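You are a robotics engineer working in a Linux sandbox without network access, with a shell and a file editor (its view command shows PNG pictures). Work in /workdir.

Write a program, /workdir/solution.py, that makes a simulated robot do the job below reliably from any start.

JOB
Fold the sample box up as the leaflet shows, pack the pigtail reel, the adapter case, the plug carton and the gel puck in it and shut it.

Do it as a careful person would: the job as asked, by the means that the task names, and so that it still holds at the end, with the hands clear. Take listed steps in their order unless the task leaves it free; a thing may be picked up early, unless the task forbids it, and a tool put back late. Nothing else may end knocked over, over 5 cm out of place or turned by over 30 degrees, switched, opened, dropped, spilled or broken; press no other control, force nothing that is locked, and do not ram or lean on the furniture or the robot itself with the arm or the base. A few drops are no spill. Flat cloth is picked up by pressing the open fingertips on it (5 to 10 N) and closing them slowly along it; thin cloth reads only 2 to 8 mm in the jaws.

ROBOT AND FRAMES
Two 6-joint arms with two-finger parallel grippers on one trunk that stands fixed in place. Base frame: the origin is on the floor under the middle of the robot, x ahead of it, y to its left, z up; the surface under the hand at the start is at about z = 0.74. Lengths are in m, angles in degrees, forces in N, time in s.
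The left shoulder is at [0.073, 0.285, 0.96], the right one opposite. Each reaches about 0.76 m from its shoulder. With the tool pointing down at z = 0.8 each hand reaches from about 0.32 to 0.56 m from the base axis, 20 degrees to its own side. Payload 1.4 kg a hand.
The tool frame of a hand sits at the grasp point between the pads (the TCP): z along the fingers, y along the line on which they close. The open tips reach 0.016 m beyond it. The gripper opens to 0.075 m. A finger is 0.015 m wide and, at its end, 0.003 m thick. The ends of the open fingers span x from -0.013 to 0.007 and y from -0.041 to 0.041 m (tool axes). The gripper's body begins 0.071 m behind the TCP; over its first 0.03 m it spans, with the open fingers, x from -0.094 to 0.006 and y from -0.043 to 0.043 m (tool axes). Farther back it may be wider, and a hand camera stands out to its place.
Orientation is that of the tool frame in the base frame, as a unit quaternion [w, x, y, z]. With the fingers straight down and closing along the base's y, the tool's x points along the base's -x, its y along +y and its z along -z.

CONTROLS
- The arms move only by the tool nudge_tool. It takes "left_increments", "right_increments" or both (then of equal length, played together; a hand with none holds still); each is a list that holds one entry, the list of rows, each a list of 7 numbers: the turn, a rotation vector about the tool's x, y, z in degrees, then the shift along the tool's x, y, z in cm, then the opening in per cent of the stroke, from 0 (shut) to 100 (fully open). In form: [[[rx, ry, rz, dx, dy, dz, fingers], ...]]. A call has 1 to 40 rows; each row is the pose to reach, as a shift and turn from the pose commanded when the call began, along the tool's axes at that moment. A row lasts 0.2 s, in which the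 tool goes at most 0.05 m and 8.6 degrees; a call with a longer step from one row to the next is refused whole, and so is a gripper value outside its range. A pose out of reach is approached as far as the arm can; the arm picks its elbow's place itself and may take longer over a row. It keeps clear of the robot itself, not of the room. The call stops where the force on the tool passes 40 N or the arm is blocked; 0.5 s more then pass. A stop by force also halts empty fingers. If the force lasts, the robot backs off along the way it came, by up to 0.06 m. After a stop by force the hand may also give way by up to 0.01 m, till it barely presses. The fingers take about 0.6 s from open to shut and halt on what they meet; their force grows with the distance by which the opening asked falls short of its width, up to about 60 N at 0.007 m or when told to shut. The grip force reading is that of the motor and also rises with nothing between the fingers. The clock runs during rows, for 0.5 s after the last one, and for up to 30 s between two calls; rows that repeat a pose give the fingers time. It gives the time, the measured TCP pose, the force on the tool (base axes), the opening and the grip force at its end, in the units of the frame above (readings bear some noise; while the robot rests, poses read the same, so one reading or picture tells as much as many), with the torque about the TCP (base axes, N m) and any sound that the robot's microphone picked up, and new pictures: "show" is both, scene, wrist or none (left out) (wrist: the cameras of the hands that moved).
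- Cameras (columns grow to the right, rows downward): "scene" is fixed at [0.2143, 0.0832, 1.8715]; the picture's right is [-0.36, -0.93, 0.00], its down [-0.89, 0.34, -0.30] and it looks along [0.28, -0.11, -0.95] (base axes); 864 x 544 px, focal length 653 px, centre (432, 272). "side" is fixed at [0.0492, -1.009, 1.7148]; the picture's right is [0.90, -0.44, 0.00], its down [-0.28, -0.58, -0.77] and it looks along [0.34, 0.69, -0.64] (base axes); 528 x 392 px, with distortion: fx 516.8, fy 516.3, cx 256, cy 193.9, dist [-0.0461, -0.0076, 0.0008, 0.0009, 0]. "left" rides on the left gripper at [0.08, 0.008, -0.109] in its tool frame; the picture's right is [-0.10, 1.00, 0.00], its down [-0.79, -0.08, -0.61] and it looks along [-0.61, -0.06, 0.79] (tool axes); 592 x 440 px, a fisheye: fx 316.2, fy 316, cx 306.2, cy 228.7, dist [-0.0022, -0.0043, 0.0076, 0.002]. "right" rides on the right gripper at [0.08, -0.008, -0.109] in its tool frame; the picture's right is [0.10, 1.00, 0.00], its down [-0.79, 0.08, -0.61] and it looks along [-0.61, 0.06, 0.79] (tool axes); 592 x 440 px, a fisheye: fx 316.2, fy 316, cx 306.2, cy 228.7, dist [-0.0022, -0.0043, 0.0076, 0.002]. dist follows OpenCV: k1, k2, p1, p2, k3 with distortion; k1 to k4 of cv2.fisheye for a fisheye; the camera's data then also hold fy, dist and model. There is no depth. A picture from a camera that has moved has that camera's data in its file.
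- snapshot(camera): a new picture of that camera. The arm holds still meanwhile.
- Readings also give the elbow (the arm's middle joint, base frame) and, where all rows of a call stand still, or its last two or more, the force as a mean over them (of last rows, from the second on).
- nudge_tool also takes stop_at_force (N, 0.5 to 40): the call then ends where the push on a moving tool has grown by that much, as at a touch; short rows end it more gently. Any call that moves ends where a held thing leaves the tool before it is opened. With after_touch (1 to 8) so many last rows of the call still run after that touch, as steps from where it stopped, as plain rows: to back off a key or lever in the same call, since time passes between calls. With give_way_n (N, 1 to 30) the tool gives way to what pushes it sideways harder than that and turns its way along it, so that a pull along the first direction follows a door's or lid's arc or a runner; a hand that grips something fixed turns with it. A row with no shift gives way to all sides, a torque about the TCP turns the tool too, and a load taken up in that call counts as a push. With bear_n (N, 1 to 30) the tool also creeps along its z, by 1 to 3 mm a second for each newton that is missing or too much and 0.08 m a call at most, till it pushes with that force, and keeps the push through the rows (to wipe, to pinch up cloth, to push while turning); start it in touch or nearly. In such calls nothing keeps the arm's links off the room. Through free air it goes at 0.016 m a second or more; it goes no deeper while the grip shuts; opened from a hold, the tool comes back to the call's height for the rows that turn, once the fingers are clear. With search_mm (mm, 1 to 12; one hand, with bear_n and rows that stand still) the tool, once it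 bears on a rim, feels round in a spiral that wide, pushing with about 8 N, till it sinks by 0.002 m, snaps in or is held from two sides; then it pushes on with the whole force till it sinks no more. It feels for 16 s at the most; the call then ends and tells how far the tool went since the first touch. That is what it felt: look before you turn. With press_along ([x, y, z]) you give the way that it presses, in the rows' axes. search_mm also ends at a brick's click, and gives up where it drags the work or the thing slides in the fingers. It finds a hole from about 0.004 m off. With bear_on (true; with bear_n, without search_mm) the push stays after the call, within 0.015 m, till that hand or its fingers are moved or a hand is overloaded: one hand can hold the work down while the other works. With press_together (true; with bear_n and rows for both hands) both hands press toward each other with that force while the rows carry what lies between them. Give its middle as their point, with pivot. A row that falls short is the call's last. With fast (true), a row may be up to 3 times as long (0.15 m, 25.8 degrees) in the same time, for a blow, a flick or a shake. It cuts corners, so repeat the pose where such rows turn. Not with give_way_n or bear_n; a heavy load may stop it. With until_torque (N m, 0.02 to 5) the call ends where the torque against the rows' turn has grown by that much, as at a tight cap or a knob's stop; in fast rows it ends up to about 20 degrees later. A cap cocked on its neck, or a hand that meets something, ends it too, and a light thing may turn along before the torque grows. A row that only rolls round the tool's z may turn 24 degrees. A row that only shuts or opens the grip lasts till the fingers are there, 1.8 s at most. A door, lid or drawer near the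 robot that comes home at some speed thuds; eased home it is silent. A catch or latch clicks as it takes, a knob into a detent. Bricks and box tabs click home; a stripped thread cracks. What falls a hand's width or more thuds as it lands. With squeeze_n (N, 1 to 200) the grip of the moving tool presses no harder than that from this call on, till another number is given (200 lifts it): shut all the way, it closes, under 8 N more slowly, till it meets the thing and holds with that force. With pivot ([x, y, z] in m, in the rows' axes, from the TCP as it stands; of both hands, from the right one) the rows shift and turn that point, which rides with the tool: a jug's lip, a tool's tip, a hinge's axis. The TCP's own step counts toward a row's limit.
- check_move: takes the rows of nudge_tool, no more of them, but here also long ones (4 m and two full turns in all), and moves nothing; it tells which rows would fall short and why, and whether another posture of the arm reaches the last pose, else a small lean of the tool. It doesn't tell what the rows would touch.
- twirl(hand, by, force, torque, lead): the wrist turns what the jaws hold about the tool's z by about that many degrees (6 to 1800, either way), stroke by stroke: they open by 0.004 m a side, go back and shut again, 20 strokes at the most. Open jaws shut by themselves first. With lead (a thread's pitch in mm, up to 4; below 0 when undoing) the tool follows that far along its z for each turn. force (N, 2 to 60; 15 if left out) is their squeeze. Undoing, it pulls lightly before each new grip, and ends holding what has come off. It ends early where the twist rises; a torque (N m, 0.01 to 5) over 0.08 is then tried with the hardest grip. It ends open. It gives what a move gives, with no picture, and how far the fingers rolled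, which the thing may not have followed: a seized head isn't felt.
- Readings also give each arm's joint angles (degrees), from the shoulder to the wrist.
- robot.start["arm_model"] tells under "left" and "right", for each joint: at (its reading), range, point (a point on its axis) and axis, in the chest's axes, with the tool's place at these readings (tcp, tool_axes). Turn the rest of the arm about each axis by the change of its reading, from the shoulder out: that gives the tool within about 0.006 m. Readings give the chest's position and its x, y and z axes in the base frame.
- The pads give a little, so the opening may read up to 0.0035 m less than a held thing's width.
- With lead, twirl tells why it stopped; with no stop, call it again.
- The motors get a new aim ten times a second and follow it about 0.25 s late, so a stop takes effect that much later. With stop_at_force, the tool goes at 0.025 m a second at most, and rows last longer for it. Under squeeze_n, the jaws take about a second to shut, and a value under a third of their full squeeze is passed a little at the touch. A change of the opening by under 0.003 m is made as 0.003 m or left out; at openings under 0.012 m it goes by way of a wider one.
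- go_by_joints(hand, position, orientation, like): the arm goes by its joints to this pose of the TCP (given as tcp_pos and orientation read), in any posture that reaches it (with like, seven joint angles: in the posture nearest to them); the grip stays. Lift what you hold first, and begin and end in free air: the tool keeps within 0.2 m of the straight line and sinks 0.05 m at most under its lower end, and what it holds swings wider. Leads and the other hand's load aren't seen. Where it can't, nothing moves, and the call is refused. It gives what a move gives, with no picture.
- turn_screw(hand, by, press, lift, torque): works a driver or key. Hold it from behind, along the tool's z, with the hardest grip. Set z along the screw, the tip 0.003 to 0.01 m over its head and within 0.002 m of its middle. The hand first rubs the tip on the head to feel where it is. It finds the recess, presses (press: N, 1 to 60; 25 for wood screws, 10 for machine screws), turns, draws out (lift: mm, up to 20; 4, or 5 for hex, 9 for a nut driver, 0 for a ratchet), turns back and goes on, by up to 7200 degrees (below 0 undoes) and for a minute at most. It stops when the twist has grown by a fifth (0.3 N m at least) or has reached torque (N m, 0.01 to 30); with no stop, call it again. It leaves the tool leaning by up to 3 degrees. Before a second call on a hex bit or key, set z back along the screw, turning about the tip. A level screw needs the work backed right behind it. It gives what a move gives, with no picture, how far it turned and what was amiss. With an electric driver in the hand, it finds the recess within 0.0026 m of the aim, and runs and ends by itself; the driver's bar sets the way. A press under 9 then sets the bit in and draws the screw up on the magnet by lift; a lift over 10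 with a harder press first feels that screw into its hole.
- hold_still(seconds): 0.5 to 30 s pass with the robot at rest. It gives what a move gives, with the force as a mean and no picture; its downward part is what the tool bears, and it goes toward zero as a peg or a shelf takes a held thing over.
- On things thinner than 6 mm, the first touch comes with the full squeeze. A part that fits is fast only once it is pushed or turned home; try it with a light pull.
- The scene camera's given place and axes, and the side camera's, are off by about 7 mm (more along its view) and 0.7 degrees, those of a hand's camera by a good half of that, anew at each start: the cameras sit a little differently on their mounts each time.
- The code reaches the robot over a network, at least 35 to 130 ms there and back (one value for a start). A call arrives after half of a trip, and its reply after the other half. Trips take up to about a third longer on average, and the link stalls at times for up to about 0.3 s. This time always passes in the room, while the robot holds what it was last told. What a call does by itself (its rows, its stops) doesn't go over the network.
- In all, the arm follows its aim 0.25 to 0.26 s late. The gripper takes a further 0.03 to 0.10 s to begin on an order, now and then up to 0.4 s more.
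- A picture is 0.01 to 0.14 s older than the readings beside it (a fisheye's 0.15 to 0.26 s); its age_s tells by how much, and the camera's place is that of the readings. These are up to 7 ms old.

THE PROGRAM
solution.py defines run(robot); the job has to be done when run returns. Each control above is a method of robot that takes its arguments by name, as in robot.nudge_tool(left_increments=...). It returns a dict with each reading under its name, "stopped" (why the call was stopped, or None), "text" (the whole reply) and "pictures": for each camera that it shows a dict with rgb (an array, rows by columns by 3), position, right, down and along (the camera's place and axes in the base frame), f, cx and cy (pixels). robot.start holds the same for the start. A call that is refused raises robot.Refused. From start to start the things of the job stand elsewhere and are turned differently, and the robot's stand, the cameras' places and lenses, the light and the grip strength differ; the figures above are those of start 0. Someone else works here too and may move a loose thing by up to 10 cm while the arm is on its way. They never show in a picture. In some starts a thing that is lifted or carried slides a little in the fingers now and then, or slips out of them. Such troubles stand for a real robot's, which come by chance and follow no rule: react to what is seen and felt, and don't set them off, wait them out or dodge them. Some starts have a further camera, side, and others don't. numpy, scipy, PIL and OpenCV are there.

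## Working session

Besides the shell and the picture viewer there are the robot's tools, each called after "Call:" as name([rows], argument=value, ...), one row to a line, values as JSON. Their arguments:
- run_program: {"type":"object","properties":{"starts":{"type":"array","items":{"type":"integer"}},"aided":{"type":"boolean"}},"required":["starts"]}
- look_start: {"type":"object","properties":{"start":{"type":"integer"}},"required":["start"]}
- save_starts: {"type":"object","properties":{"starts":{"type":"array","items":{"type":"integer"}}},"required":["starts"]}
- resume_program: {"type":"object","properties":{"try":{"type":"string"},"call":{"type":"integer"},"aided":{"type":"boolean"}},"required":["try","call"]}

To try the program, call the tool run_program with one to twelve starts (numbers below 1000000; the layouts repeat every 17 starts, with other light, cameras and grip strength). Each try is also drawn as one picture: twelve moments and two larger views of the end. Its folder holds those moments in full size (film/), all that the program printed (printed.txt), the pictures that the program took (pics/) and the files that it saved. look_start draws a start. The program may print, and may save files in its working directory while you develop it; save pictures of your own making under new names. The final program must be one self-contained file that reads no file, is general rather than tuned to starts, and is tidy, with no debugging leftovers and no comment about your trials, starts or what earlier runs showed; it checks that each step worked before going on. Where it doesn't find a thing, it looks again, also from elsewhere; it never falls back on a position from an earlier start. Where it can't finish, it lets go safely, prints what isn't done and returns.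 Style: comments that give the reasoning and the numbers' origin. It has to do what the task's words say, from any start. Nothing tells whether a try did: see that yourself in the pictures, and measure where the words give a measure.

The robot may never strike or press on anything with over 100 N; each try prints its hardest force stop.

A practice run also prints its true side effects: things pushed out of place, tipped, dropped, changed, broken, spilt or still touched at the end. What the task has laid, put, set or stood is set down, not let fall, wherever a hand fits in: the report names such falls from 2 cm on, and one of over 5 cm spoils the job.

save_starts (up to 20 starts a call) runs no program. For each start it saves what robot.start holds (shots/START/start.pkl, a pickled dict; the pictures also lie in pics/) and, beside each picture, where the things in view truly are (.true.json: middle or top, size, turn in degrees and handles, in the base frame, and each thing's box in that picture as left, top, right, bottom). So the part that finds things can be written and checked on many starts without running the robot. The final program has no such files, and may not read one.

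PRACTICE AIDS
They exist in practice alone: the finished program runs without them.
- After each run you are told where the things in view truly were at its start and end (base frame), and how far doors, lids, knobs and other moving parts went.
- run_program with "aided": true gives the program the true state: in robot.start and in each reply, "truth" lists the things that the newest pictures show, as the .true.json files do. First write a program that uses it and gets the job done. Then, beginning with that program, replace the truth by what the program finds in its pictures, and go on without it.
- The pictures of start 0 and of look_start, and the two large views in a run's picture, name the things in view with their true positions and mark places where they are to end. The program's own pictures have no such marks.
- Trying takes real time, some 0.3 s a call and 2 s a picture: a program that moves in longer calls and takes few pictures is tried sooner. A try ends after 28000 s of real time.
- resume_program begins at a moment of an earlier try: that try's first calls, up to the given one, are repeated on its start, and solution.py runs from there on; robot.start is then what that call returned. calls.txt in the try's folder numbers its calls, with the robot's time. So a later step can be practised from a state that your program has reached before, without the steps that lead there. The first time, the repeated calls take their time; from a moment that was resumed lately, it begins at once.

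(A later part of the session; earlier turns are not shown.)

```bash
    """Takes a standing panel over its edge; the hand may come turned `ahead` degrees into the fold."""
    def taken():
        return rig.place_of(panel, {panel: rig.angle(panel) + ahead}) @ G

    def astride(back=0.0):
        return shift(apply(rig.place_of(panel) @ G, TIP) - apply(taken(), TIP)) @ taken() @ shift(-back * UP)

    travel(rig, hand, astride(depth + 0.018), gap)
    home_in(rig, hand, lambda: astride(depth + 0.012), 0.003)
    rig.go(hand, Leg(astride(), step=0.01))
    shut_on_card(rig, hand, Leg(taken(), step=0.006))
    rig.estimate.expect(panel, rig.angle(panel) + ahead, 4)


def follow_grip(rig, hand, panel, G):
    """The box slides with a pinch, so the hand's pose tells where it has got to."""
    check_card(rig, hand)
    T, grip = rig.arms[hand].pose(), frames(rig.estimate.angles())[panel] @ G
    B = on_table(0, 0, yaw_of(T @ inv(grip)))
    rig.estimate.put_box(shift(apply(T, TIP) - apply(B @ grip, TIP)) @ B, 6, 4)


def unhand(rig, hand, depth, gap=0.03):
    T = rig.arms[hand].aimed_pose()
    rig.go(hand, Leg(T, gap, wait=2), Leg(T @ shift(-(depth + 0.02) * UP), step=0.015), sliding=True)


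def turning(T, place, crease, torque, down):
    """The leg to T that presses down and turns with this torque about a crease, whose panel is at `place`."""
    axis, push = place[:3, :3] @ PANELS[crease][2], -down * UP
    torque -= np.cross(apply(T, TIP) - apply(place, PANELS[crease][1]), push) @ axis
    return Leg(T, push=push, twist=torque * axis)


def bending(rig, G, crease, span=np.inf, panel=None):
    """Legs that hold a pinched panel with a crease at an angle.

    Where no other hand holds the box, the table takes the torque `span` from the crease, so the hand presses down."""
    def leg(angle, torque):
        T = rig.place_of(panel or crease, {crease: angle}) @ G
        return turning(T, rig.place_of(crease, {crease: angle}), crease, torque, 2.5 + torque / span)

    return leg


def crease_over(rig, hand, crease, top, leg, back_to=None, **options):
    """Folds a crease to `top` with leg(angle, torque), waits for the card to set and follows it back."""
    before, rest = rig.rests.get(crease, 0), SET * top
    rig.go(hand, *[leg(a, spring(crease, a, before)) for a in np.arange(top, rig.angle(crease), -5)[::-1]],
           leg(top, spring(crease, top, rest)), **options)
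    rig.call("hold_still", seconds=4)
    rig.note("held", hand)
    rig.go(hand, *[leg(a, spring(crease, a, rest)) for a in np.linspace(top, rest if back_to is None else back_to, 12)],
           **options)
    rig.rests[crease] = rest
    rig.estimate.expect(crease, rest if back_to is None else back_to, 5)


# ---------------------------------------------------------------- moving the box

def is_at(rig, goal):
    D = inv(goal) @ rig.estimate.box()
    return np.linalg.norm(D[:2, 3]) < 0.018 and abs(yaw_of(D)) < 4.5


def slide_blank(rig, goal):
    """Draws the flat blank towards goal with both hands: fingers grip card (0.8) better than the mat does (0.5).

    A turn of over 60 degrees takes several strokes, about the blank's middle and away from the leaflet."""
    swing = wrap(yaw_of(goal) - yaw_of(rig.estimate.box()))
    if abs(swing) > 60:
        swing /= np.ceil(abs(swing) / 60)
        goal = on_table(0.42, -0.1, yaw_of(rig.estimate.box()) + swing) @ shift(-0.063 * Y)
    across = turn(-(yaw_of(rig.estimate.box()) + swing / 2) * UP) @ Y

    def touching(hand, B, pitch, height=0.001):
        place = apply(B, 0.04 * Y + 0.08 * SIDE[hand] * across + (CARD + height) * UP)
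        outward = unit((place - shoulder(hand)) * [1, 1, 0])
        return tool(outward * sin(pitch) - UP * cos(pitch) - 0.25 * SIDE[hand] * Y, -X - 0.3 * outward, place)

    pitch, legs = {}, {}
    for hand in HANDS:
        pitch[hand] = easiest(hand, range(-10, 50, 4), cost=lambda a: abs(a) / 6,
                              poses_of=lambda a: [touching(hand, B, a, 0.03) for B in (rig.estimate.box(), goal)])
        travel(rig, hand, touching(hand, rig.estimate.box(), pitch[hand], 0.03), 0)
    for hand in HANDS:
        home_in(rig, hand, lambda: touching(hand, rig.estimate.box(), pitch[hand], 0.03), 0.01)
    for hand in HANDS:
        path = [touching(hand, between(rig.estimate.box(), goal, t), pitch[hand]) for t in np.linspace(0, 1, 13)]
        way = path[-1][:3, 3] - path[0][:3, 3]
        drag = 4 * way / max(0.02, np.linalg.norm(way))
        legs[hand] = [Leg(path[0], step=0.012), Leg(path[0], push=-10 * UP, wait=1),
                      *[Leg(T, push=drag - 10 * UP, step=0.03) for T in path[1:]],
                      Leg(path[-1], push=-10 * UP, wait=1), Leg(path[-1]), Leg(shift(0.05 * UP) @ path[-1])]
    rig.move(legs)
    rig.estimate.put_box(goal, 12, 4)


def take_wall(rig, hand, wall, places):
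    """Pinches the middle of a side or of the rolled front wall, in a way that suits these places of the box."""
    point, into = ((0, -0.098, 0.0049), Y) if wall == "front" else ((0.1115 * wall[1], 0), -wall[1] * X)
    G = plan_pinch(hand, [B @ frames(rig.estimate.angles())[wall] for B in places], point, into)
    pinch(rig, hand, wall, G, 0.025, 0.034)
    return G


def way_to(rig, goal):
    return [between(rig.estimate.box(), goal, t) for t in np.linspace(0, 1, 8)]


def bring(rig, hand, wall, G, goal):
    """Draws the box to goal by a pinched wall."""
    grip = frames(rig.estimate.angles())[wall] @ G
    if not is_at(rig, goal):
        rig.go(hand, *[Leg(shift(0.006 * UP) @ B @ grip, step=0.012) for B in way_to(rig, goal)],
               Leg(goal @ grip, push=-UP, step=0.005))
        follow_grip(rig, hand, wall, G)


def place_box(rig, goal):
    """Brings the box to goal with the first hand that reaches a standing wall all the way."""
    if is_at(rig, goal):
        return
    sides = [("side", s) for s in (-1, 1) if rig.angle(("side", s)) > 55]
    walls = ["front"] if rig.angle("inner") > 85 else sides
    if not walls:
        slide_blank(rig, goal)
        survey(rig)
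        return
    holds = [(hand, wall) for hand in HANDS for wall in walls]
    hand, wall = max(holds, key=lambda hold: wall_ease(rig, *hold, goal))
    park(rig, OTHER[hand])
    G = take_wall(rig, hand, wall, way_to(rig, goal))
    bring(rig, hand, wall, G, goal)
    unhand(rig, hand, 0.025)
    rig.look(hand)


def wall_ease(rig, hand, wall, goal):
    """How easily an upright hand keeps hold of a wall on the box's way to goal."""
    middle, along = (-0.073 * Y, X) if wall == "front" else (0.0915 * wall[1] * X, Y)
    return max(ease(hand, [B @ tool(-UP, flip * along, middle + 0.022 * UP) for B in way_to(rig, goal)])
               for flip in (-1, 1))


# ---------------------------------------------------------------- the leaflet's steps 2 and 3: sides and ears

def ear_height(rig, s):
    return apply(rig.place_of(("ear", s, 1)), [0.1135 * s, 0.115, 0])[2] - TABLE


def raise_ear(rig, hand, force):
    """Gives the far ear a set, so that a finger can get under the flat blank.

    A finger stands on the table, pushes its pad against the ear's bevelled corner and lifts it by friction."""
    s = SIDE_OF[hand]
    ear, gap = ("ear", s, 1), 0.045
    corner, inward = np.array([s * 0.1296, 0.1156, 0.0007]), np.array([-0.89 * s, -0.45, 0])

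    def leg(option, offset=ZERO, push=ZERO, angle=0, **more):
        lean, flip = option
        z = (inward * sin(8) - UP * cos(8)) * cos(lean) + np.cross(UP, inward) * sin(lean)
        x = flip * np.cross(inward * cos(8) + UP * sin(8), z)
        point = finger(-np.sign(np.cross(z, x) @ inward), gap)
        B, F = rig.estimate.box(), frames({ear: angle})[ear]
        return Leg(B @ tool(z, x, apply(F, corner) + offset, point), gap, (B @ F)[:3, :3] @ push, 0.004, at=point,
                   **more)

    def fingertip():
        return apply(inv(rig.estimate.box()) @ rig.arms[hand].pose(), leg(way).at)

    way = easiest(hand, [(lean, flip) for lean in range(-24, 25, 3) for flip in (-1, 1)],
                  lambda o: [leg(o, angle=a).pose for a in (0, 50)], lambda o: abs(o[0]) / 3)
    travel(rig, hand, leg(way, 0.012 * (UP - inward)).pose, gap)
    home_in(rig, hand, lambda: leg(way, 0.012 * (UP - inward)).pose)
    rig.go(hand, leg(way, -0.01 * inward, -5 * UP, wait=2), leg(way, ZERO, 5 * inward - 4 * UP),
           leg(way, ZERO, (force + 1) * inward - 3 * UP, wait=2))
    rig.note("at the edge", hand)
    # The soft arm trails by a varying amount, so the lift goes on until the fingertip is high enough.
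    for angles in ((4, 8, 16), (24,), (32,), (40,), (48,), (56,), (64,), (72,)):
        rig.go(hand, *[leg(way, ZERO, force * inward + 1.5 * UP, a) for a in angles])
        rig.note(f"lift {angles[-1]} {np.round(1000 * fingertip())}", hand)
        lost = (fingertip() - corner)[0] * -s > 0.016
        if lost or fingertip()[2] > 0.031:
            break
    if not lost:
        rig.call("hold_still", seconds=3)
    rig.go(hand, leg(way, -0.03 * inward + 0.02 * lost * UP, ZERO, angles[-1])._replace(step=0.01))
    rig.estimate.box_touched()
    rig.estimate.expect(ear, 20 * (not lost), 8)
    rig.look(hand, each(ear, 0, 50))


def get_under(rig, hand, G, slope):
    """Slips a finger under the raised ear and pinches it, which lifts the side to `slope`."""
    s = SIDE_OF[hand]
    side, ear = ("side", s), ("ear", s, 1)

    def under(back=0.0, up=0.0):
        """With the jaws 0.04 m open, the lower fingertip just clears the table."""
        offset = (back - 0.007 * sin(slope)) * s * X + (up + 0.007 * cos(slope)) * UP
        return shift(rig.estimate.box()[:3, :3] @ offset) @ rig.place_of(side, {side: slope}) @ G

    travel(rig, hand, under(0.04, 0.012), 0.04)
    home_in(rig, hand, lambda: under(0.035, 0.008))
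    inward = -s * rig.estimate.box()[:3, 0]
    rig.go(hand, Leg(under(0.03), push=-2 * UP, step=0.004), Leg(under(), push=3 * inward - UP, step=0.005))
    rig.note("under", hand)
    rig.estimate.expect(ear, 0, 5)
    shut_on_card(rig, hand, bending(rig, G, side, 0.16, ear)(slope, spring(side, slope)))
    rig.estimate.expect(side, slope, 4)


def fold_side(rig, hand):
    """The side is turned by its far ear, whose crease is stiff that way, as far as the wrist goes."""
    s = SIDE_OF[hand]
    side, ear, slope, top = ("side", s), ("ear", s, 1), 35, 132
    place_box(rig, LID_AWAY)
    G = plan_pinch(hand, [rig.place_of(side, {side: a}) for a in (slope, 90, top)], (0.1135 * s, 0.103), -s * X)
    if rig.angle(side) > slope:
        pinch(rig, hand, ear, G, 0.021)
    else:
        press(rig, OTHER[hand], (-0.04 * s, 0.03), 18)
        for force in (8, 11, 13):
            if ear_height(rig, s) < 0.009:
                raise_ear(rig, hand, force)
        if ear_height(rig, s) < 0.009:
            raise Trouble("the ear won't come off the table")
        get_under(rig, hand, G, slope)
        let_up(rig, OTHER[hand])
    crease_over(rig, hand, side, top, bending(rig, G, side, 0.16, ear))
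    follow_grip(rig, hand, ear, G)
    rig.estimate.expect(ear, 8, 8)
    unhand(rig, hand, 0.021, 0.04)


def lay_over(rig, hand, top):
    """Presses the side farther over with a fingertip, so that it comes to stand upright by itself.

    On a side that leans out, the ears stand too high for the front wall to roll over them."""
    s = SIDE_OF[hand]
    side = ("side", s)

    def leg(angle, torque=0.0, clear=0.0):
        P = rig.place_of(side, {side: angle})
        z = turn(-10 * Y) @ rig.estimate.box()[:3, :3] @ (-s * X * sin(35) - UP * cos(35))
        return Leg(tool(z, -X, apply(P, [0.1275 * s, 0, -0.0015 - clear])), 0, 18 * torque * P[:3, 2], 0.01)

    travel(rig, hand, leg(rig.angle(side), clear=0.016).pose, 0)
    home_in(rig, hand, lambda: leg(rig.angle(side), clear=0.012).pose, 0.003)
    crease_over(rig, hand, side, top, leg)
    rig.go(hand, leg(SET * top, clear=0.03), Leg(shift(0.05 * UP) @ leg(SET * top, clear=0.03).pose))
    rig.estimate.box_touched()
    rig.look(hand, each(side, 65, 105))
    rig.note("laid over", hand)


def fold_ear(rig, hand, end):
    """At the near ear the wrist can't roll all the way, so the hand comes already turned into the fold."""
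    s, top = SIDE_OF[hand], 140
    ear = ("ear", s, end)
    ahead = max(0, 40 - rig.angle(ear)) * (end < 0)
    G = plan_pinch(hand, [rig.place_of(ear, {ear: a}) for a in np.linspace(rig.angle(ear) + ahead, top, 6)],
                   (0.1135 * s, 0.103 * end), -s * X, range(-20, 21, 5))
    pinch(rig, hand, ear, G, 0.021, 0.05, ahead)
    crease_over(rig, hand, ear, top, bending(rig, G, ear))
    check_card(rig, hand)
    rig.estimate.box_touched()
    unhand(rig, hand, 0.021)
    rig.look(hand)


def fold_ears(rig, hand):
    s, top = SIDE_OF[hand], 152
    place_box(rig, LID_AWAY)
    press(rig, OTHER[hand], (-0.055 * s, 0), 18)
    for _ in range(3):
        if rig.angle(("side", s)) < 86 and max(rig.angle(("ear", s, end)) for end in (-1, 1)) < 40:
            lay_over(rig, hand, top)
            top = min(170, top + (90 - rig.angle(("side", s))) / SET)
    for end in (1, -1):
        if rig.angle(("ear", s, end)) < 70:
            fold_ear(rig, hand, end)
    let_up(rig, OTHER[hand])


# ---------------------------------------------------------------- steps 4 and 5: the front wall

def take_front(rig, G):
    """The right hand tilts the box on the lid's end, so that the left one can take the flat front wall."""
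    def tilted(angle):
        return rig.estimate.box() @ about(0.3 * Y, -angle * X)

    held = take_wall(rig, "right", ("side", 1), [tilted(0), tilted(15)])
    grip = frames(rig.estimate.angles())["side", 1] @ held
    rig.go("right", *[Leg(tilted(a) @ grip) for a in (3, 7, 11, 15)])
    try:
        T = rig.arms["right"].pose() @ inv(grip) @ frames(rig.estimate.angles())["front"] @ G
        travel(rig, "left", T @ shift(-0.085 * UP), 0.06)
        check_card(rig, "right")
        rig.go("left", Leg(T, step=0.015))
        shut_on_card(rig, "left", Leg(T))
    except Trouble:
        let_go(rig, ["left"])
        rig.go("right", Leg(tilted(0) @ grip, step=0.012))
        raise
    unhand(rig, "right", 0.025, 0.04)
    park(rig, "right")
    rig.go("left", bending(rig, G, "front", 0.15)(30, spring("front", 30))._replace(step=0.012))
    rig.estimate.expect("front", 30, 4)


def raise_front(rig):
    top = 94  # the ears stop the wall at 92 degrees
    place_box(rig, LID_RIGHT)
    park(rig, "left")
    places = [rig.estimate.box() @ about(0.3 * Y, -15 * X)] + [rig.place_of("front", {"front": a}) for a in (30, 60, top)]
    # The fingers flare to one side, and have to pass between the ears.
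    G = plan_pinch("left", places, (0, -0.109), Y, range(-10, 11, 5)) @ shift(0.008 * X)
    if rig.angle("front") < 22:
        take_front(rig, G)
    else:
        pinch(rig, "left", "front", G, 0.065)
    crease_over(rig, "left", "front", top, bending(rig, G, "front", 0.15))
    follow_grip(rig, "left", "front", G)
    unhand(rig, "left", 0.065, 0.04)


def curl_front(rig):
    """Of two creases in a row only one ever yields, since it grows softer as it does.

    The fingertips lie on the narrow top strip, so that the top crease is the one; the grip is light, so
    that a card taken too deep slides out as far as it must."""
    def angles(roll):
        return {"front": np.interp(roll, (0, 20), (51, 45)), "top": roll}

    def leg(roll, torque):
        """A push straight down on the top crease keeps that torque off the front wall's foot."""
        T = rig.place_of("inner", angles(roll)) @ G
        return turning(T, rig.place_of("top", angles(roll)), "top", torque, 1 + 15 * torque)

    top = 92
    place_box(rig, LID_RIGHT)
    G = plan_pinch("left", [rig.place_of("inner", angles(roll)) for roll in (0, top / 2, top)],
                   (0, -0.1225), Y, range(-20, 21, 5))
    pinch(rig, "left", "top", G, 0.052)
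    crease_over(rig, "left", "top", top, leg, squeeze_n=25, sliding=True)
    rig.estimate.expect("front", 45, 8)
    follow_grip(rig, "left", "inner", G)
    unhand(rig, "left", 0.052, 0.04)


def from_front(rig, tilt, outer, width, push=(0, 0), **more):
    """The left hand's leg with its outer fingertip at a point of the box and the inner one `width` from it.

    The hand leans out over the front wall by `tilt`, and the fingers push inward and upward."""
    B, z = rig.estimate.box(), Y * sin(tilt) - UP * cos(tilt)
    T = B @ tool(z, X, outer + width / 2 * np.cross(X, z))
    return Leg(T, width, B[:3, :3] @ np.array([0, *push]), 0.008)._replace(**more)


def astride_front(rig, tilt, width, height, push=(0, 0), front=90, clear=0.0, **more):
    """The outer fingertip is on the front wall, at a height over its foot."""
    outer = apply(frames({"front": front})["front"], [0, -0.0765 - height, -clear])
    return from_front(rig, tilt, outer, width, push, **more)


# Tilt, width, height and push that keep the outer fingertip in one place and the inner one 33 mm down the
# inner wall, while first the top crease and then the inner one fold over the ears. The pushes are the creases' own.
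ROLL = ((56, STROKE, 0.025, (6, -1)), (55, 0.056, 0.024, (5, -1)), (45, 0.054, 0.023, (4, -4)),
        (33, 0.049, 0.022, (3, -6)), (23, 0.044, 0.021, (2, -8)), (13, 0.04, 0.018, (2, -9)),
        (4, 0.033, 0.015, (3, -7)), (-2, 0.026, 0.014, (4, -3)))


def roll_front(rig):
    """With the jaws wide open, clear of the inner wall's edge, one finger first stands the front wall up."""
    def before():
        return astride_front(rig, 56, STROKE, 0.034, front=min(60, rig.angle("front")), clear=0.012).pose

    place_box(rig, LID_RIGHT)
    press(rig, "right", (0, 0.06), 22, 35)
    travel(rig, "left", before(), STROKE)
    home_in(rig, "left", before, 0.004)
    rig.go("left", astride_front(rig, 56, STROKE, 0.034, (3, 2), front=65))
    for stage in ROLL:
        rig.go("left", astride_front(rig, *stage, wait=2), sliding=True, squeeze_n=25)
        rig.note(f"roll {stage[0]}", "left")
    if rig.arms["left"].pose()[2, 3] - rig.arms["left"].aimed_pose()[2, 3] > 0.014:
        raise Trouble("the inner wall doesn't get past the ears")
    seat_tabs(rig)
    let_up(rig, "right")


def seat_tabs(rig):
    """The tabs scrape over the base to their slots and click in when the wall is drawn down.

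    A finger that drags down on the wall would jam the tabs on the way, so the hand rolls to lift it instead."""
    def squeeze(tilt, width, height, force, down=1, wait=4):
        leg = astride_front(rig, tilt, width, height, (2, -down), gap=0, wait=wait)
        rig.go("left", leg, sliding=True, squeeze_n=force)

    clicks = rig.clicks
    for height in (0.014, 0.022, 0.028):
        squeeze(2, 0.018, height, 40)
        squeeze(6, 0.012, height, 40)
        squeeze(6, 0.01, height, 200, wait=8)
        squeeze(-2, 0.01, height, 30)
        rig.note("squeezed", "left")
        if rig.arms["left"].gap_read < 0.006:
            raise Trouble("the inner wall has slipped from the fingers")
        for down in (1, 11, 16, 20, 24):
            squeeze(0, 0.01, height, 10, down, 3)
            if rig.clicks >= clicks + 2:
                break
        rig.note(f"dragged {down}", "left")
        rig.go("left", astride_front(rig, 0, 0.01, 0.012, gap=0), astride_front(rig, 0, 0.01, 0.012, gap=0.03, wait=2),
               sliding=True)
        if rig.clicks >= clicks + 2:
            break
    else:
        raise Trouble("the tabs haven't clicked into their slots")
    rig.locked = True
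    for crease, angle in LOCKED.items():
        rig.estimate.expect(crease, angle, 1)
    rig.estimate.box_touched()
    unhand(rig, "left", 0.035)


# The creases' angles once the tabs are in.
LOCKED = {"front": 89.5, "top": 82, "inner": 98, ("side", -1): 89, ("side", 1): 89, ("ear", -1, -1): 90,
          ("ear", 1, -1): 90}


# ---------------------------------------------------------------- steps 6 and 7: back wall, wings and flap

def raise_back(rig):
    """The tray is tipped over the back wall, which stays flat on the table, as far as the arm reaches."""
    def tipped(angle):
        return rig.estimate.box() @ about(PANELS["back"][1], -angle * X)

    def leg(angle, torque):
        return turning(tipped(angle) @ grip, rig.estimate.box(), "back", -torque, 1 + 10 * torque)

    top = 86
    place_box(rig, LID_RIGHT)
    park(rig, "left")
    G = take_wall(rig, "right", "front", [tipped(a) for a in (0, 45, top)])
    grip = frames(rig.estimate.angles())["front"] @ G
    rig.estimate.expect("back", 0, 1)
    crease_over(rig, "right", "back", top, leg, back_to=0)
    follow_grip(rig, "right", "front", G)
    rig.estimate.expect("back", 36, 6)
    unhand(rig, "right", 0.025)


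def leaning(x, y, yaw, tilt):
    """A place of the box with its back lifted off the table."""
    return on_table(x, y, yaw) @ about(-0.078 * Y, tilt * X)


# How the left hand offers each wing to the right one, whose wrist then has room for the whole fold.
OFFERED = {-1: leaning(0.42, 0.02, 130, 12), 1: leaning(0.46, -0.01, 152, 16)}


def fold_wing(rig, s):
    """The right hand takes the wing from its far end, where its body passes over the lid."""
    wing, top = ("wing", s), 150

    def grip(slant):
        return tool(-Y * cos(slant) - s * X * sin(slant), -s * X, np.array([0.116 * s, 0.231, CARD / 2]))

    def leg(angle, torque):
        P = rig.place_of(wing, {wing: angle})
        return turning(P @ G, P, wing, torque, 0)

    G = grip(easiest("right", range(10, 31, 5), cost=lambda slant: -slant / 4, poses_of=lambda slant: [
        rig.place_of(wing, {wing: a}) @ grip(slant) for a in np.linspace(rig.angle(wing), top, 7)]))
    pinch(rig, "right", wing, G, 0.022)
    crease_over(rig, "right", wing, top, leg)
    check_card(rig, "right")
    unhand(rig, "right", 0.06)


def fold_flap(rig):
    """The flap is left springy, since only its rub on the front wall holds the lid shut."""
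    def place(angle):
        """Towards the end the arm has to bear the lid down a little."""
        return rig.place_of("flap", {"flap": angle, "back": rig.angle("back") - np.interp(angle, (50, top), (0, 10))})

    def leg(angle, torque):
        return turning(place(angle) @ G, place(angle), "flap", torque, 0)

    top = 100
    G = plan_pinch("right", [place(a) for a in np.linspace(rig.angle("flap"), top, 4)], (0, 0.279), -Y)
    pinch(rig, "right", "flap", G, 0.024)
    crease_over(rig, "right", "flap", top, leg)
    check_card(rig, "right")
    unhand(rig, "right", 0.025)


def wing_done(rig, s):
    return rig.angle(("wing", s)) > 80


def flap_done(rig):
    return rig.angle("flap") > 42


def fold_lid_edges(rig):
    """The left hand holds the box by its front wall all the while, and leaves it ready for packing."""
    def offer(B):
        rig.go("left", Leg(B @ grip, push=-3 * UP, step=0.008))
        check_card(rig, "left")
        rig.estimate.put_box(rig.arms["left"].pose() @ inv(grip), 4, 2, lying=False)
        for crease in ("back", "lid"):
            rig.estimate.expect(crease, rig.angle(crease), 3)
        rig.look("left")

    park(rig, "right")
    G = take_wall(rig, "left", "front", [rig.estimate.box(), *OFFERED.values(), LID_RAISED, PACKING])
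    grip = frames(rig.estimate.angles())["front"] @ G
    try:
        for s in (-1, 1):
            if not wing_done(rig, s):
                offer(OFFERED[s])
                fold_wing(rig, s)
        if not flap_done(rig):
            offer(LID_RAISED)
            fold_flap(rig)
    except Trouble:
        let_go(rig, ["right"])
        rig.go("left", Leg(LID_RAISED @ grip, step=0.008))
        raise
    finally:
        park(rig, "right")
    offer(LID_RAISED)
    bring(rig, "left", "front", G, PACKING)
    unhand(rig, "left", 0.025)


# ---------------------------------------------------------------- step 8: the lid

def rise(rig):
    """The angle by which the lid stands open."""
    return 180 - rig.angle("back") - rig.angle("lid")


def from_behind(rig, tilt, upper, gap, push=ZERO, **more):
    """The right hand's leg with its upper fingertip at a point of the box, leaning back by `tilt`.

    The flatter the hand lies, the more it has to point away from the robot for the wrist's sake."""
    B, R = rig.estimate.box(), turn(-np.interp(tilt, (35, 70), (8, 40)) * UP)
    z = turn(np.interp(tilt, (35, 70), (8, 0)) * Y) @ R @ (-Y * sin(tilt) - UP * cos(tilt))
    T = B @ tool(z, R @ X, upper, finger(1, gap))
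    return Leg(T, gap, B[:3, :3] @ push, 0.012, at=finger(1, gap))._replace(**more)


def under_lid(rig, back, lid, tilt, gap=0.0, force=0.0, along=0.055, clear=0.0, **more):
    """The upper fingertip pushes on the lid's outside, so far along from its hinge."""
    F = frames({"back": back, "lid": lid})["lid"]
    return from_behind(rig, tilt, apply(F, [0, 0.1213 + along, -0.001 - clear]), gap, force * F[:3, 2], **more)


def brace(rig, force=0.0, clear=0.0, height=0.034, **more):
    """The right hand's shut fingers back the box up."""
    return from_behind(rig, 35, np.array([0, 0.083 + clear, height]), 0, -force * Y, **more)


def cradle(rig, rising, flap, push=(0, 0), clear=0.0, back=86, **more):
    """The left hand has the lid's front corner between its fingertips, one on the lid, one 26 mm down the flap."""
    F, tilt = frames({"back": back, "lid": 180 - back - rising, "flap": flap}), np.clip(56 - rising, 10, 35)
    outer, normal = apply(F["flap"], [0, 0.2905, -clear]), F["lid"][:3, 2]
    width = (apply(F["lid"], [0, 0.26, -clear]) - outer) @ normal / ((Y * cos(tilt) + UP * sin(tilt)) @ normal)
    return from_front(rig, tilt, outer, width, push, step=0.006)._replace(**more)


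def on_lid(rig, rising, tilt, width, down=0.0, **more):
    """The left hand's inner fingertip bears on the lid, 20 mm from its front edge."""
    inner = apply(frames({"back": 88, "lid": 92 - rising})["lid"], [0, 0.2445, 0])
    return from_front(rig, tilt, inner - width * (Y * cos(tilt) + UP * sin(tilt)), width, (0, -down), **more)


def swing_lid(rig):
    """The right hand brings the lid over until its wings have slid in behind the sides.

    The left one holds the front wall down, and then only backs it up, out of the flap's way."""
    back, lid = rig.angle("back"), rig.angle("lid")
    park(rig, "right")
    G = take_wall(rig, "left", "front", way_to(rig, LID_RAISED))
    bring(rig, "left", "front", G, LID_RAISED)
    rig.go("left", Leg(rig.arms["left"].aimed_pose(), push=-6 * UP))
    rig.look("left")
    if back + lid < 60:
        travel(rig, "right", under_lid(rig, back, lid, 70, along=0.17, clear=0.03).pose, 0)
        rig.go("right", under_lid(rig, back, lid, 70, along=0.1, clear=0.015),
               under_lid(rig, back + 12, lid, 70, along=0.075, clear=0.006), under_lid(rig, 62, lid + 2, 68, 0, 1.5),
               under_lid(rig, 75, lid + 5, 66, 0.01, 2))
    else:
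        travel(rig, "right", under_lid(rig, back, lid, 66, clear=0.04).pose, 0)
        rig.go("right", under_lid(rig, back, lid, 66))
    rig.go("right", under_lid(rig, 91, max(10, lid - 10), 63, 0.025, 3), under_lid(rig, 92, 26, 56, 0.04, 4))
    rig.note("lid up", "right")
    rig.go("left", astride_front(rig, 0, 0.01, 0.022, gap=0), astride_front(rig, 0, 0.03, 0.03, (3, 0), wait=1),
           astride_front(rig, 25, 0.033, 0.033, (3, 0)), astride_front(rig, 55, 0.035, 0.036, (3, 0)),
           astride_front(rig, 55, 0.018, 0.036, (3, 0)), sliding=True)
    for lid, tilt, gap in ((40, 48, 0.05), (50, 42, 0.055), (58, 37, 0.058), (65, 33, 0.06)):
        rig.go("right", under_lid(rig, 91, lid, tilt, gap, 4, wait=1), sliding=True)
        rig.note(f"lid {lid}", "right")
    rig.go("right", under_lid(rig, 90, 63, 34, 0.06, 2), sliding=True)
    rig.go("left", astride_front(rig, 55, 0.018, 0.036, clear=0.045), astride_front(rig, 45, 0.03, 0.1, clear=0.045),
           sliding=True)
    rig.estimate.expect("back", 89, 3)
    rig.estimate.expect("lid", 66, 5)
    rig.estimate.box_touched(4, 2)
    rig.look("left", each("lid", 35, 85))


def tuck_flap(rig):
    """The left hand folds the flap in past the front wall and lowers the lid, while the right one backs the box up."""
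    def near():
        return cradle(rig, rise(rig), rig.angle("flap"), clear=0.008, back=rig.angle("back"))

    def both(rising, flap, force, down):
        rig.move({"left": [cradle(rig, rising, flap, (force, -down), wait=2)], "right": [brace(rig, force - 1, wait=2)]},
                 sliding=True)
        rig.note(f"tuck {rising} {flap}", "left", "right")

    rig.go("left", near()._replace(pose=shift(0.02 * UP) @ near().pose, step=0.015), near())
    home_in(rig, "left", lambda: near().pose)
    flap = rig.angle("flap")
    rig.go("left", cradle(rig, rise(rig), flap + 8, (1, -1), back=rig.angle("back")), cradle(rig, 22, flap + 10, (1, -2)),
           sliding=True)
    away = shift(0.02 * UP + 0.03 * rig.estimate.box()[:3, 1]) @ rig.arms["right"].aimed_pose()
    rig.go("right", Leg(rig.arms["right"].aimed_pose()), Leg(away), brace(rig, 0, 0.02, 0.07), brace(rig, 0, 0.01),
           brace(rig, 1), sliding=True)
    both(22, 80, 2.5, 2)
    both(22, 100, 4, 1.5)
    for crease, angle, spread in (("back", 86, 3), ("lid", 72, 4), ("flap", 100, 10)):
        rig.estimate.expect(crease, angle, spread)
    rig.estimate.box_touched(4, 2)
    rig.look("left")
    # The flap's edge clears the front wall from 97 degrees on.
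    both(21, 110, 4, 1.5)
    both(15, 108, 4, 2)
    both(9, 104, 4, 4)
    rig.move({"left": [on_lid(rig, 9, 20, 0.04, 4, wait=2)], "right": [brace(rig, 0, 0.01, wait=2)]}, sliding=True)
    rig.go("left", on_lid(rig, 5, 8, 0.07, 5, wait=2), on_lid(rig, 0, 8, 0.07, 10, wait=3), sliding=True)
    rig.note("shut", "left")
    rig.go("right", brace(rig, 0, 0.03), brace(rig, 0, 0.05, 0.1))
    rig.call("hold_still", seconds=4)
    rig.go("left", on_lid(rig, 0, 8, 0.07), on_lid(rig, 25, 8, 0.07), sliding=True)
    for crease in ("back", "lid", "flap"):
        rig.estimate.expect(crease, 89, 3)


def press_lid(rig):
    travel(rig, "left", on_lid(rig, rise(rig) + 10, 8, 0).pose, 0)
    home_in(rig, "left", lambda: on_lid(rig, rise(rig) + 10, 8, 0).pose, 0.004)
    rig.go("left", on_lid(rig, rise(rig), 8, 0, 2), on_lid(rig, 0, 8, 0, 14, wait=15), on_lid(rig, 0, 8, 0),
           on_lid(rig, 25, 8, 0))


def shut_lid(rig):
    """Takes the lid on from wherever it stands; below 12 degrees only a tucked flap can be holding it."""
    if rise(rig) < 12:
        press_lid(rig)
        return
    if rise(rig) > 55:
        swing_lid(rig)
    else:
        travel(rig, "right", brace(rig, 0, 0.02, 0.07).pose, 0)
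        travel(rig, "left", shift(0.03 * UP) @ cradle(rig, rise(rig), rig.angle("flap"), clear=0.008).pose)
    tuck_flap(rig)
EOF
cat > src/f_main.py <<'EOF'


# ---------------------------------------------------------------- the job

def clear_table(rig):
    pics = survey(rig, known=False)
    mat = find_mat(pics, [rig.estimate.camera(pic) for pic in pics])
    spot(rig, rig.items)
    for _ in range(12):
        in_the_way = [item for item in rig.items if not is_aside(rig, item)]
        if not in_the_way:
            break
        try:
            set_aside(rig, max(in_the_way, key=lambda item: abs(item.pose[1, 3])), mat)
        except Trouble as trouble:
            print(f"While clearing the table: {trouble}.")
            let_go(rig)
            spot(rig, rig.items)
    else:
        raise Trouble("the items can't be moved out of the way")
    survey(rig)


def lay_out(rig):
    until(rig, "laying the blank straight", lambda: slide_blank(rig, LID_AWAY), lambda: is_at(rig, LID_AWAY), tries=8)


def sides_up(rig):
    for hand in ("right", "left"):
        side, ear = ("side", SIDE_OF[hand]), ("ear", SIDE_OF[hand], 1)
        until(rig, "folding a side up", lambda: fold_side(rig, hand), lambda: rig.angle(side) > 60,
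              each(side, 0, 100), each(ear, 0, 60))


def ears_in(rig):
    for hand in HANDS:
        ears = [("ear", SIDE_OF[hand], end) for end in (-1, 1)]
        until(rig, "folding the ears in", lambda: fold_ears(rig, hand), lambda: min(map(rig.angle, ears)) > 70,
              each(("side", SIDE_OF[hand]), 60, 105), *[each(ear, -10, 110) for ear in ears])


def front_up(rig):
    until(rig, "folding the front wall up", lambda: raise_front(rig), lambda: rig.angle("front") > 38,
          each("front", 0, 80))


def front_curled(rig):
    bent = [{"front": front, "top": top} for front in range(15, 71, 5) for top in range(0, 81, 10)]
    until(rig, "creasing the front wall's top", lambda: curl_front(rig),
          lambda: rig.angle("top") + rig.angle("inner") > 35, bent)


def front_rolled(rig):
    for _ in range(4):
        try:
            roll_front(rig)
            survey(rig)
            return
        except Trouble as trouble:
            print(f"While rolling the front wall over: {trouble}.")
            let_go(rig)
            survey(rig, [{"front": front, "top": 55, "inner": inner} for front in range(30, 91, 6)
                         for inner in range(0, 121, 15)])
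    raise Trouble("rolling the front wall over hasn't worked")


def back_up(rig):
    until(rig, "folding the back wall up", lambda: raise_back(rig), lambda: rig.angle("back") > 22, each("back", 0, 60))


def edges_in(rig):
    until(rig, "folding the wings and the flap in", lambda: fold_lid_edges(rig),
          lambda: wing_done(rig, -1) and wing_done(rig, 1) and flap_done(rig),
          each("back", 15, 60), each(("wing", -1), 0, 110), each(("wing", 1), 0, 110), each("flap", 0, 80))


def pack_items(rig):
    for _ in range(12):
        loose = [item for item in rig.items if item.packed is None]
        if not loose:
            check_packed(rig, survey(rig))
            if all(item.packed is not None for item in rig.items):
                return
            continue
        try:
            if not is_at(rig, PACKING):
                place_box(rig, PACKING)
            pack(rig, min(loose, key=lambda item: (own_hand(item), item.pose[0, 3])))
        except Trouble as trouble:
            print(f"While packing: {trouble}.")
            let_go(rig)
            survey(rig)
            spot(rig, loose)
            for item in loose:
                item.packed = in_box(rig, item)
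    raise Trouble("packing hasn't worked")


def lid_shut(rig):
    ajar = [{"back": back, "lid": lid, "flap": 60} for back in range(30, 91, 10) for lid in range(0, 81, 10)]
    tucked = [{"back": 88, "lid": lid, "flap": 90} for lid in range(80, 93, 2)]
    until(rig, "shutting the lid", lambda: shut_lid(rig), lambda: rise(rig) < 2.5, ajar + tucked, tries=6)


STEPS = (("the table cleared", clear_table), ("the blank laid out", lay_out), ("the sides up", sides_up),
         ("the ears in", ears_in), ("the front wall up", front_up), ("its top creased", front_curled),
         ("the front wall rolled over", front_rolled), ("the back wall up", back_up),
         ("the wings and the flap in", edges_in), ("the items packed", pack_items), ("the lid shut", lid_shut))


def run(robot):
    rig = Rig(robot)
    for k, (_, step) in enumerate(STEPS):
        try:
            step(rig)
        except Trouble as trouble:
            let_go(rig)
            stand_back(rig)
            print(f"Giving up: {trouble}. Not done: {', '.join(name for name, _ in STEPS[k:])}.")
            return
    print("The box is folded, packed and shut.")
EOF
sed -i '/rig.locked = True/d' src/e_fold.py
python3 - <<'EOF'
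s = open("dev/h.py").read()
i, j = s.index("    def look(self, camera):"), s.index("    def mark(self, name):")
s = s[:i] + '''    def look(self, camera, *d):
        p = super().look(camera, *d)
        log(f"[{self.n}] look {camera} {'%d/%d' % self.estimate.agreement(p)}", self.hand_state(camera) if camera in HANDS else "", self.state())
        return p
    def note(self, msg, *hands, pics=(), item=None):
        if self.tbox and hands and PEEK: self.picture(hands[0], False)
        extra = ["%d/%d" % self.estimate.agreement(p) for p in pics]
        if item is not None or "put down" in msg or "moved" in msg:
            item = item or next(i for i in self.items if i.name in msg); t = self.true.get(item.name)
            if t: extra += [t["centre"], t["yaw"], t["tilt"], "err", np.round((item.pose[:2, 3] - t["centre"][:2]) * 1000)]
        log(f"[{self.n}] {msg}:", *extra, *[self.hand_state(h) for h in hands], self.state())
''' + s[j:]
s = s.replace("class DevRig(Rig):", "PEEK = True\n_print = print\ndef print(*a): log('>>>>>', *a); _print(*a)\nclass DevRig(Rig):")
s = s.replace('rig.last = {};', 'rig.last = {}; rig.robot = robot;')
s += '''
STAGES = [(f.__name__, f) for _, f in STEPS]
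def run(robot): stages(robot, STAGES)
'''
open("dev/h.py", "w").write(s)
open("mk", "w").write('#!/bin/bash\ncd /workdir; cat src/[a-f]_*.py dev/h.py ${1:+dev/$1.py} > solution.py; python3 -m py_compile solution.py\n')
EOF
sed -i 's/\[a-e\]_/[a-f]_/' L.py; ./mk; wc solution.py; python3 -m pyflakes solution.py 2>&1 | head
```

```text
 2111 12949 96761 solution.py
python3.13: No module named pyflakes
```

```bash
cd /workdir && ls && wc -l src/* dev/h.py && cat mk && cat src/a_geom.py
```

```text
G.py
L.py
__pycache__
dev
dry.py
dryx.py
geo.py
ld.py
lg
lgs
log.txt
mk
mont.py
pics
resume.txt
runs
shots
solution.py
src
src_old
start0
t.py
t1.py
t10.py
t11.py
t12.py
t13.py
t14.py
t15.py
t16.py
t17.py
t2.py
t3.pkl
t3.py
t4.py
t5.py
t6.py
t7.py
t8.py
t9.py
v.py
  150 src/a_geom.py
  493 src/b_vision.py
  330 src/c_robot.py
  199 src/d_items.py
  738 src/e_fold.py
  121 src/f_main.py
   80 dev/h.py
 2111 total
#!/bin/bash
cd /workdir; cat src/[a-f]_*.py dev/h.py ${1:+dev/$1.py} > solution.py; python3 -m py_compile solution.py
import copy
import re
from collections import namedtuple
from contextlib import suppress

import cv2
import numpy as np
from scipy.spatial.transform import Rotation

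# ---------------------------------------------------------------- geometry
# Lengths are in m, angles in degrees, poses are 4 x 4 matrices.

TABLE = 0.74
HANDS = ("left", "right")
OTHER = {"left": "right", "right": "left"}
SIDE = {"left": 1, "right": -1}  # the sign of y at that hand's shoulder
X, Y, UP = np.eye(3)
ZERO = np.zeros(3)


def sin(a):
    return np.sin(np.radians(a))


def cos(a):
    return np.cos(np.radians(a))


def unit(v):
    return np.asarray(v, float) / np.linalg.norm(v)


def wrap(a, period=360):
    return (a + period / 2) % period - period / 2


def turn(vector):
    """Rotation matrix of a rotation vector."""
    return cv2.Rodrigues(np.radians(np.asarray(vector, float)))[0]


def turn_of(R):
    return np.degrees(Rotation.from_matrix(R[:3, :3]).as_rotvec())


def pose(R=np.eye(3), p=ZERO):
    T = np.eye(4)
    T[:3, :3], T[:3, 3] = R, p
    return T


def shift(p):
    return pose(p=p)


def inv(T):
    return pose(T[:3, :3].T, -T[:3, :3].T @ T[:3, 3])


def apply(T, points):
    return np.asarray(points) @ T[:3, :3].T + T[:3, 3]


def about(point, vector):
    """The motion that turns by a rotation vector about a point."""
    R = turn(vector)
    return pose(R, point - R @ point)


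def on_table(x, y, yaw):
    return pose(turn(yaw * UP), [x, y, TABLE])


def yaw_of(T):
    return np.degrees(np.arctan2(T[1, 0], T[0, 0]))


def between(A, B, t):
    return pose(A[:3, :3] @ turn(t * turn_of(inv(A) @ B)), (1 - t) * A[:3, 3] + t * B[:3, 3])


# ---------------------------------------------------------------- the arms
# Link lengths and joint ranges are those of robot.start["arm_model"], in closed form.

LOW = np.array([-148, -88, 2, -88, 2, -118.0])
HIGH = np.array([173, 118, 175, 88, 178, 118.0])
UPPER, FORE, KINK, NECK = 0.264, 0.2523, 13.76, 0.074
WRIST = np.array([-0.044, 0, -0.1664])  # where the last two axes meet, in the tool frame
TIP = np.array([0.001, 0, 0.016])  # the middle of the fingers' ends
STROKE = 0.075


def shoulder(hand):
    return np.array([0.06, 0.3 * SIDE[hand], 0.96])


def links(hand, q):
    """Shoulder, elbow, forearm's end, wrist, the axes of the neck between them, tool pose."""
    s = -SIDE[hand]
    A = turn(s * q[0] * UP)
    S = shoulder(hand) + 0.02 * A[:, 0]
    E = S + UPPER * A @ turn(q[1] * Y)[:, 2]
    F = E + FORE * A @ turn((q[1] + q[2] - KINK) * Y)[:, 2]
    N = A @ turn((q[1] + q[2] + q[3]) * Y)
    W = F + NECK * N[:, 2]
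    R = N @ turn(s * (q[4] - 90) * X) @ turn(s * q[5] * UP)
    return S, E, F, W, N, pose(R, W - R @ WRIST)


def tool_at(hand, q):
    return links(hand, q)[-1]


def joints(hand, T):
    """Joint angles for a tool pose, and how far the tightest is from its limit (< 0: out of reach)."""
    s = -SIDE[hand]
    W = apply(T, WRIST) - shoulder(hand)
    az = np.arctan2(W[1], W[0])
    M = turn(-np.degrees(az) * UP) @ T[:3, :3]
    pitch = np.arctan2(M[0, 2], M[2, 2]) % (2 * np.pi)
    r = np.hypot(W[0], W[1]) - 0.02 - NECK * np.sin(pitch)
    z = W[2] - NECK * np.cos(pitch)
    d = np.hypot(r, z)
    bend = np.arccos(np.clip((d * d - UPPER**2 - FORE**2) / (2 * UPPER * FORE), -1, 1))
    q2 = np.arctan2(r, z) - np.arctan2(FORE * np.sin(bend), UPPER + FORE * np.cos(bend))
    q3 = bend + np.radians(KINK)
    q5 = np.pi / 2 + s * np.arcsin(np.clip(-M[1, 2], -1, 1))
    q = np.degrees([s * az, q2, q3, pitch - q2 - q3, q5, s * np.arctan2(M[1, 0], M[1, 1])])
    return q, min((q - LOW).min(), (HIGH - q).min(), (UPPER + FORE - d) * 1000)


def torques(hand, q, point, push):
    """Joint torques that make a point of the tool push with this force and torque (six numbers)."""
    s = -SIDE[hand]
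    S, E, F, W, N, T = links(hand, q)
    axes = np.array([s * UP, N[:, 1], N[:, 1], N[:, 1], s * N[:, 0], s * T[:3, 2]])
    return np.cross(axes, apply(T, point) - [shoulder(hand), S, E, F, W, W]) @ push[:3] + axes @ push[3:]


def finger(side, gap):
    """The end of one finger's pad, in the tool frame."""
    return TIP + side * gap / 2 * Y


def tool(z, camera, place, point=TIP):
    """The tool pose with the fingers along z, the camera towards `camera` and `point` at `place`."""
    z = unit(z)
    x = unit(camera - z * (z @ camera))
    R = np.c_[x, np.cross(z, x), z]
    return pose(R, place - R @ point)
```

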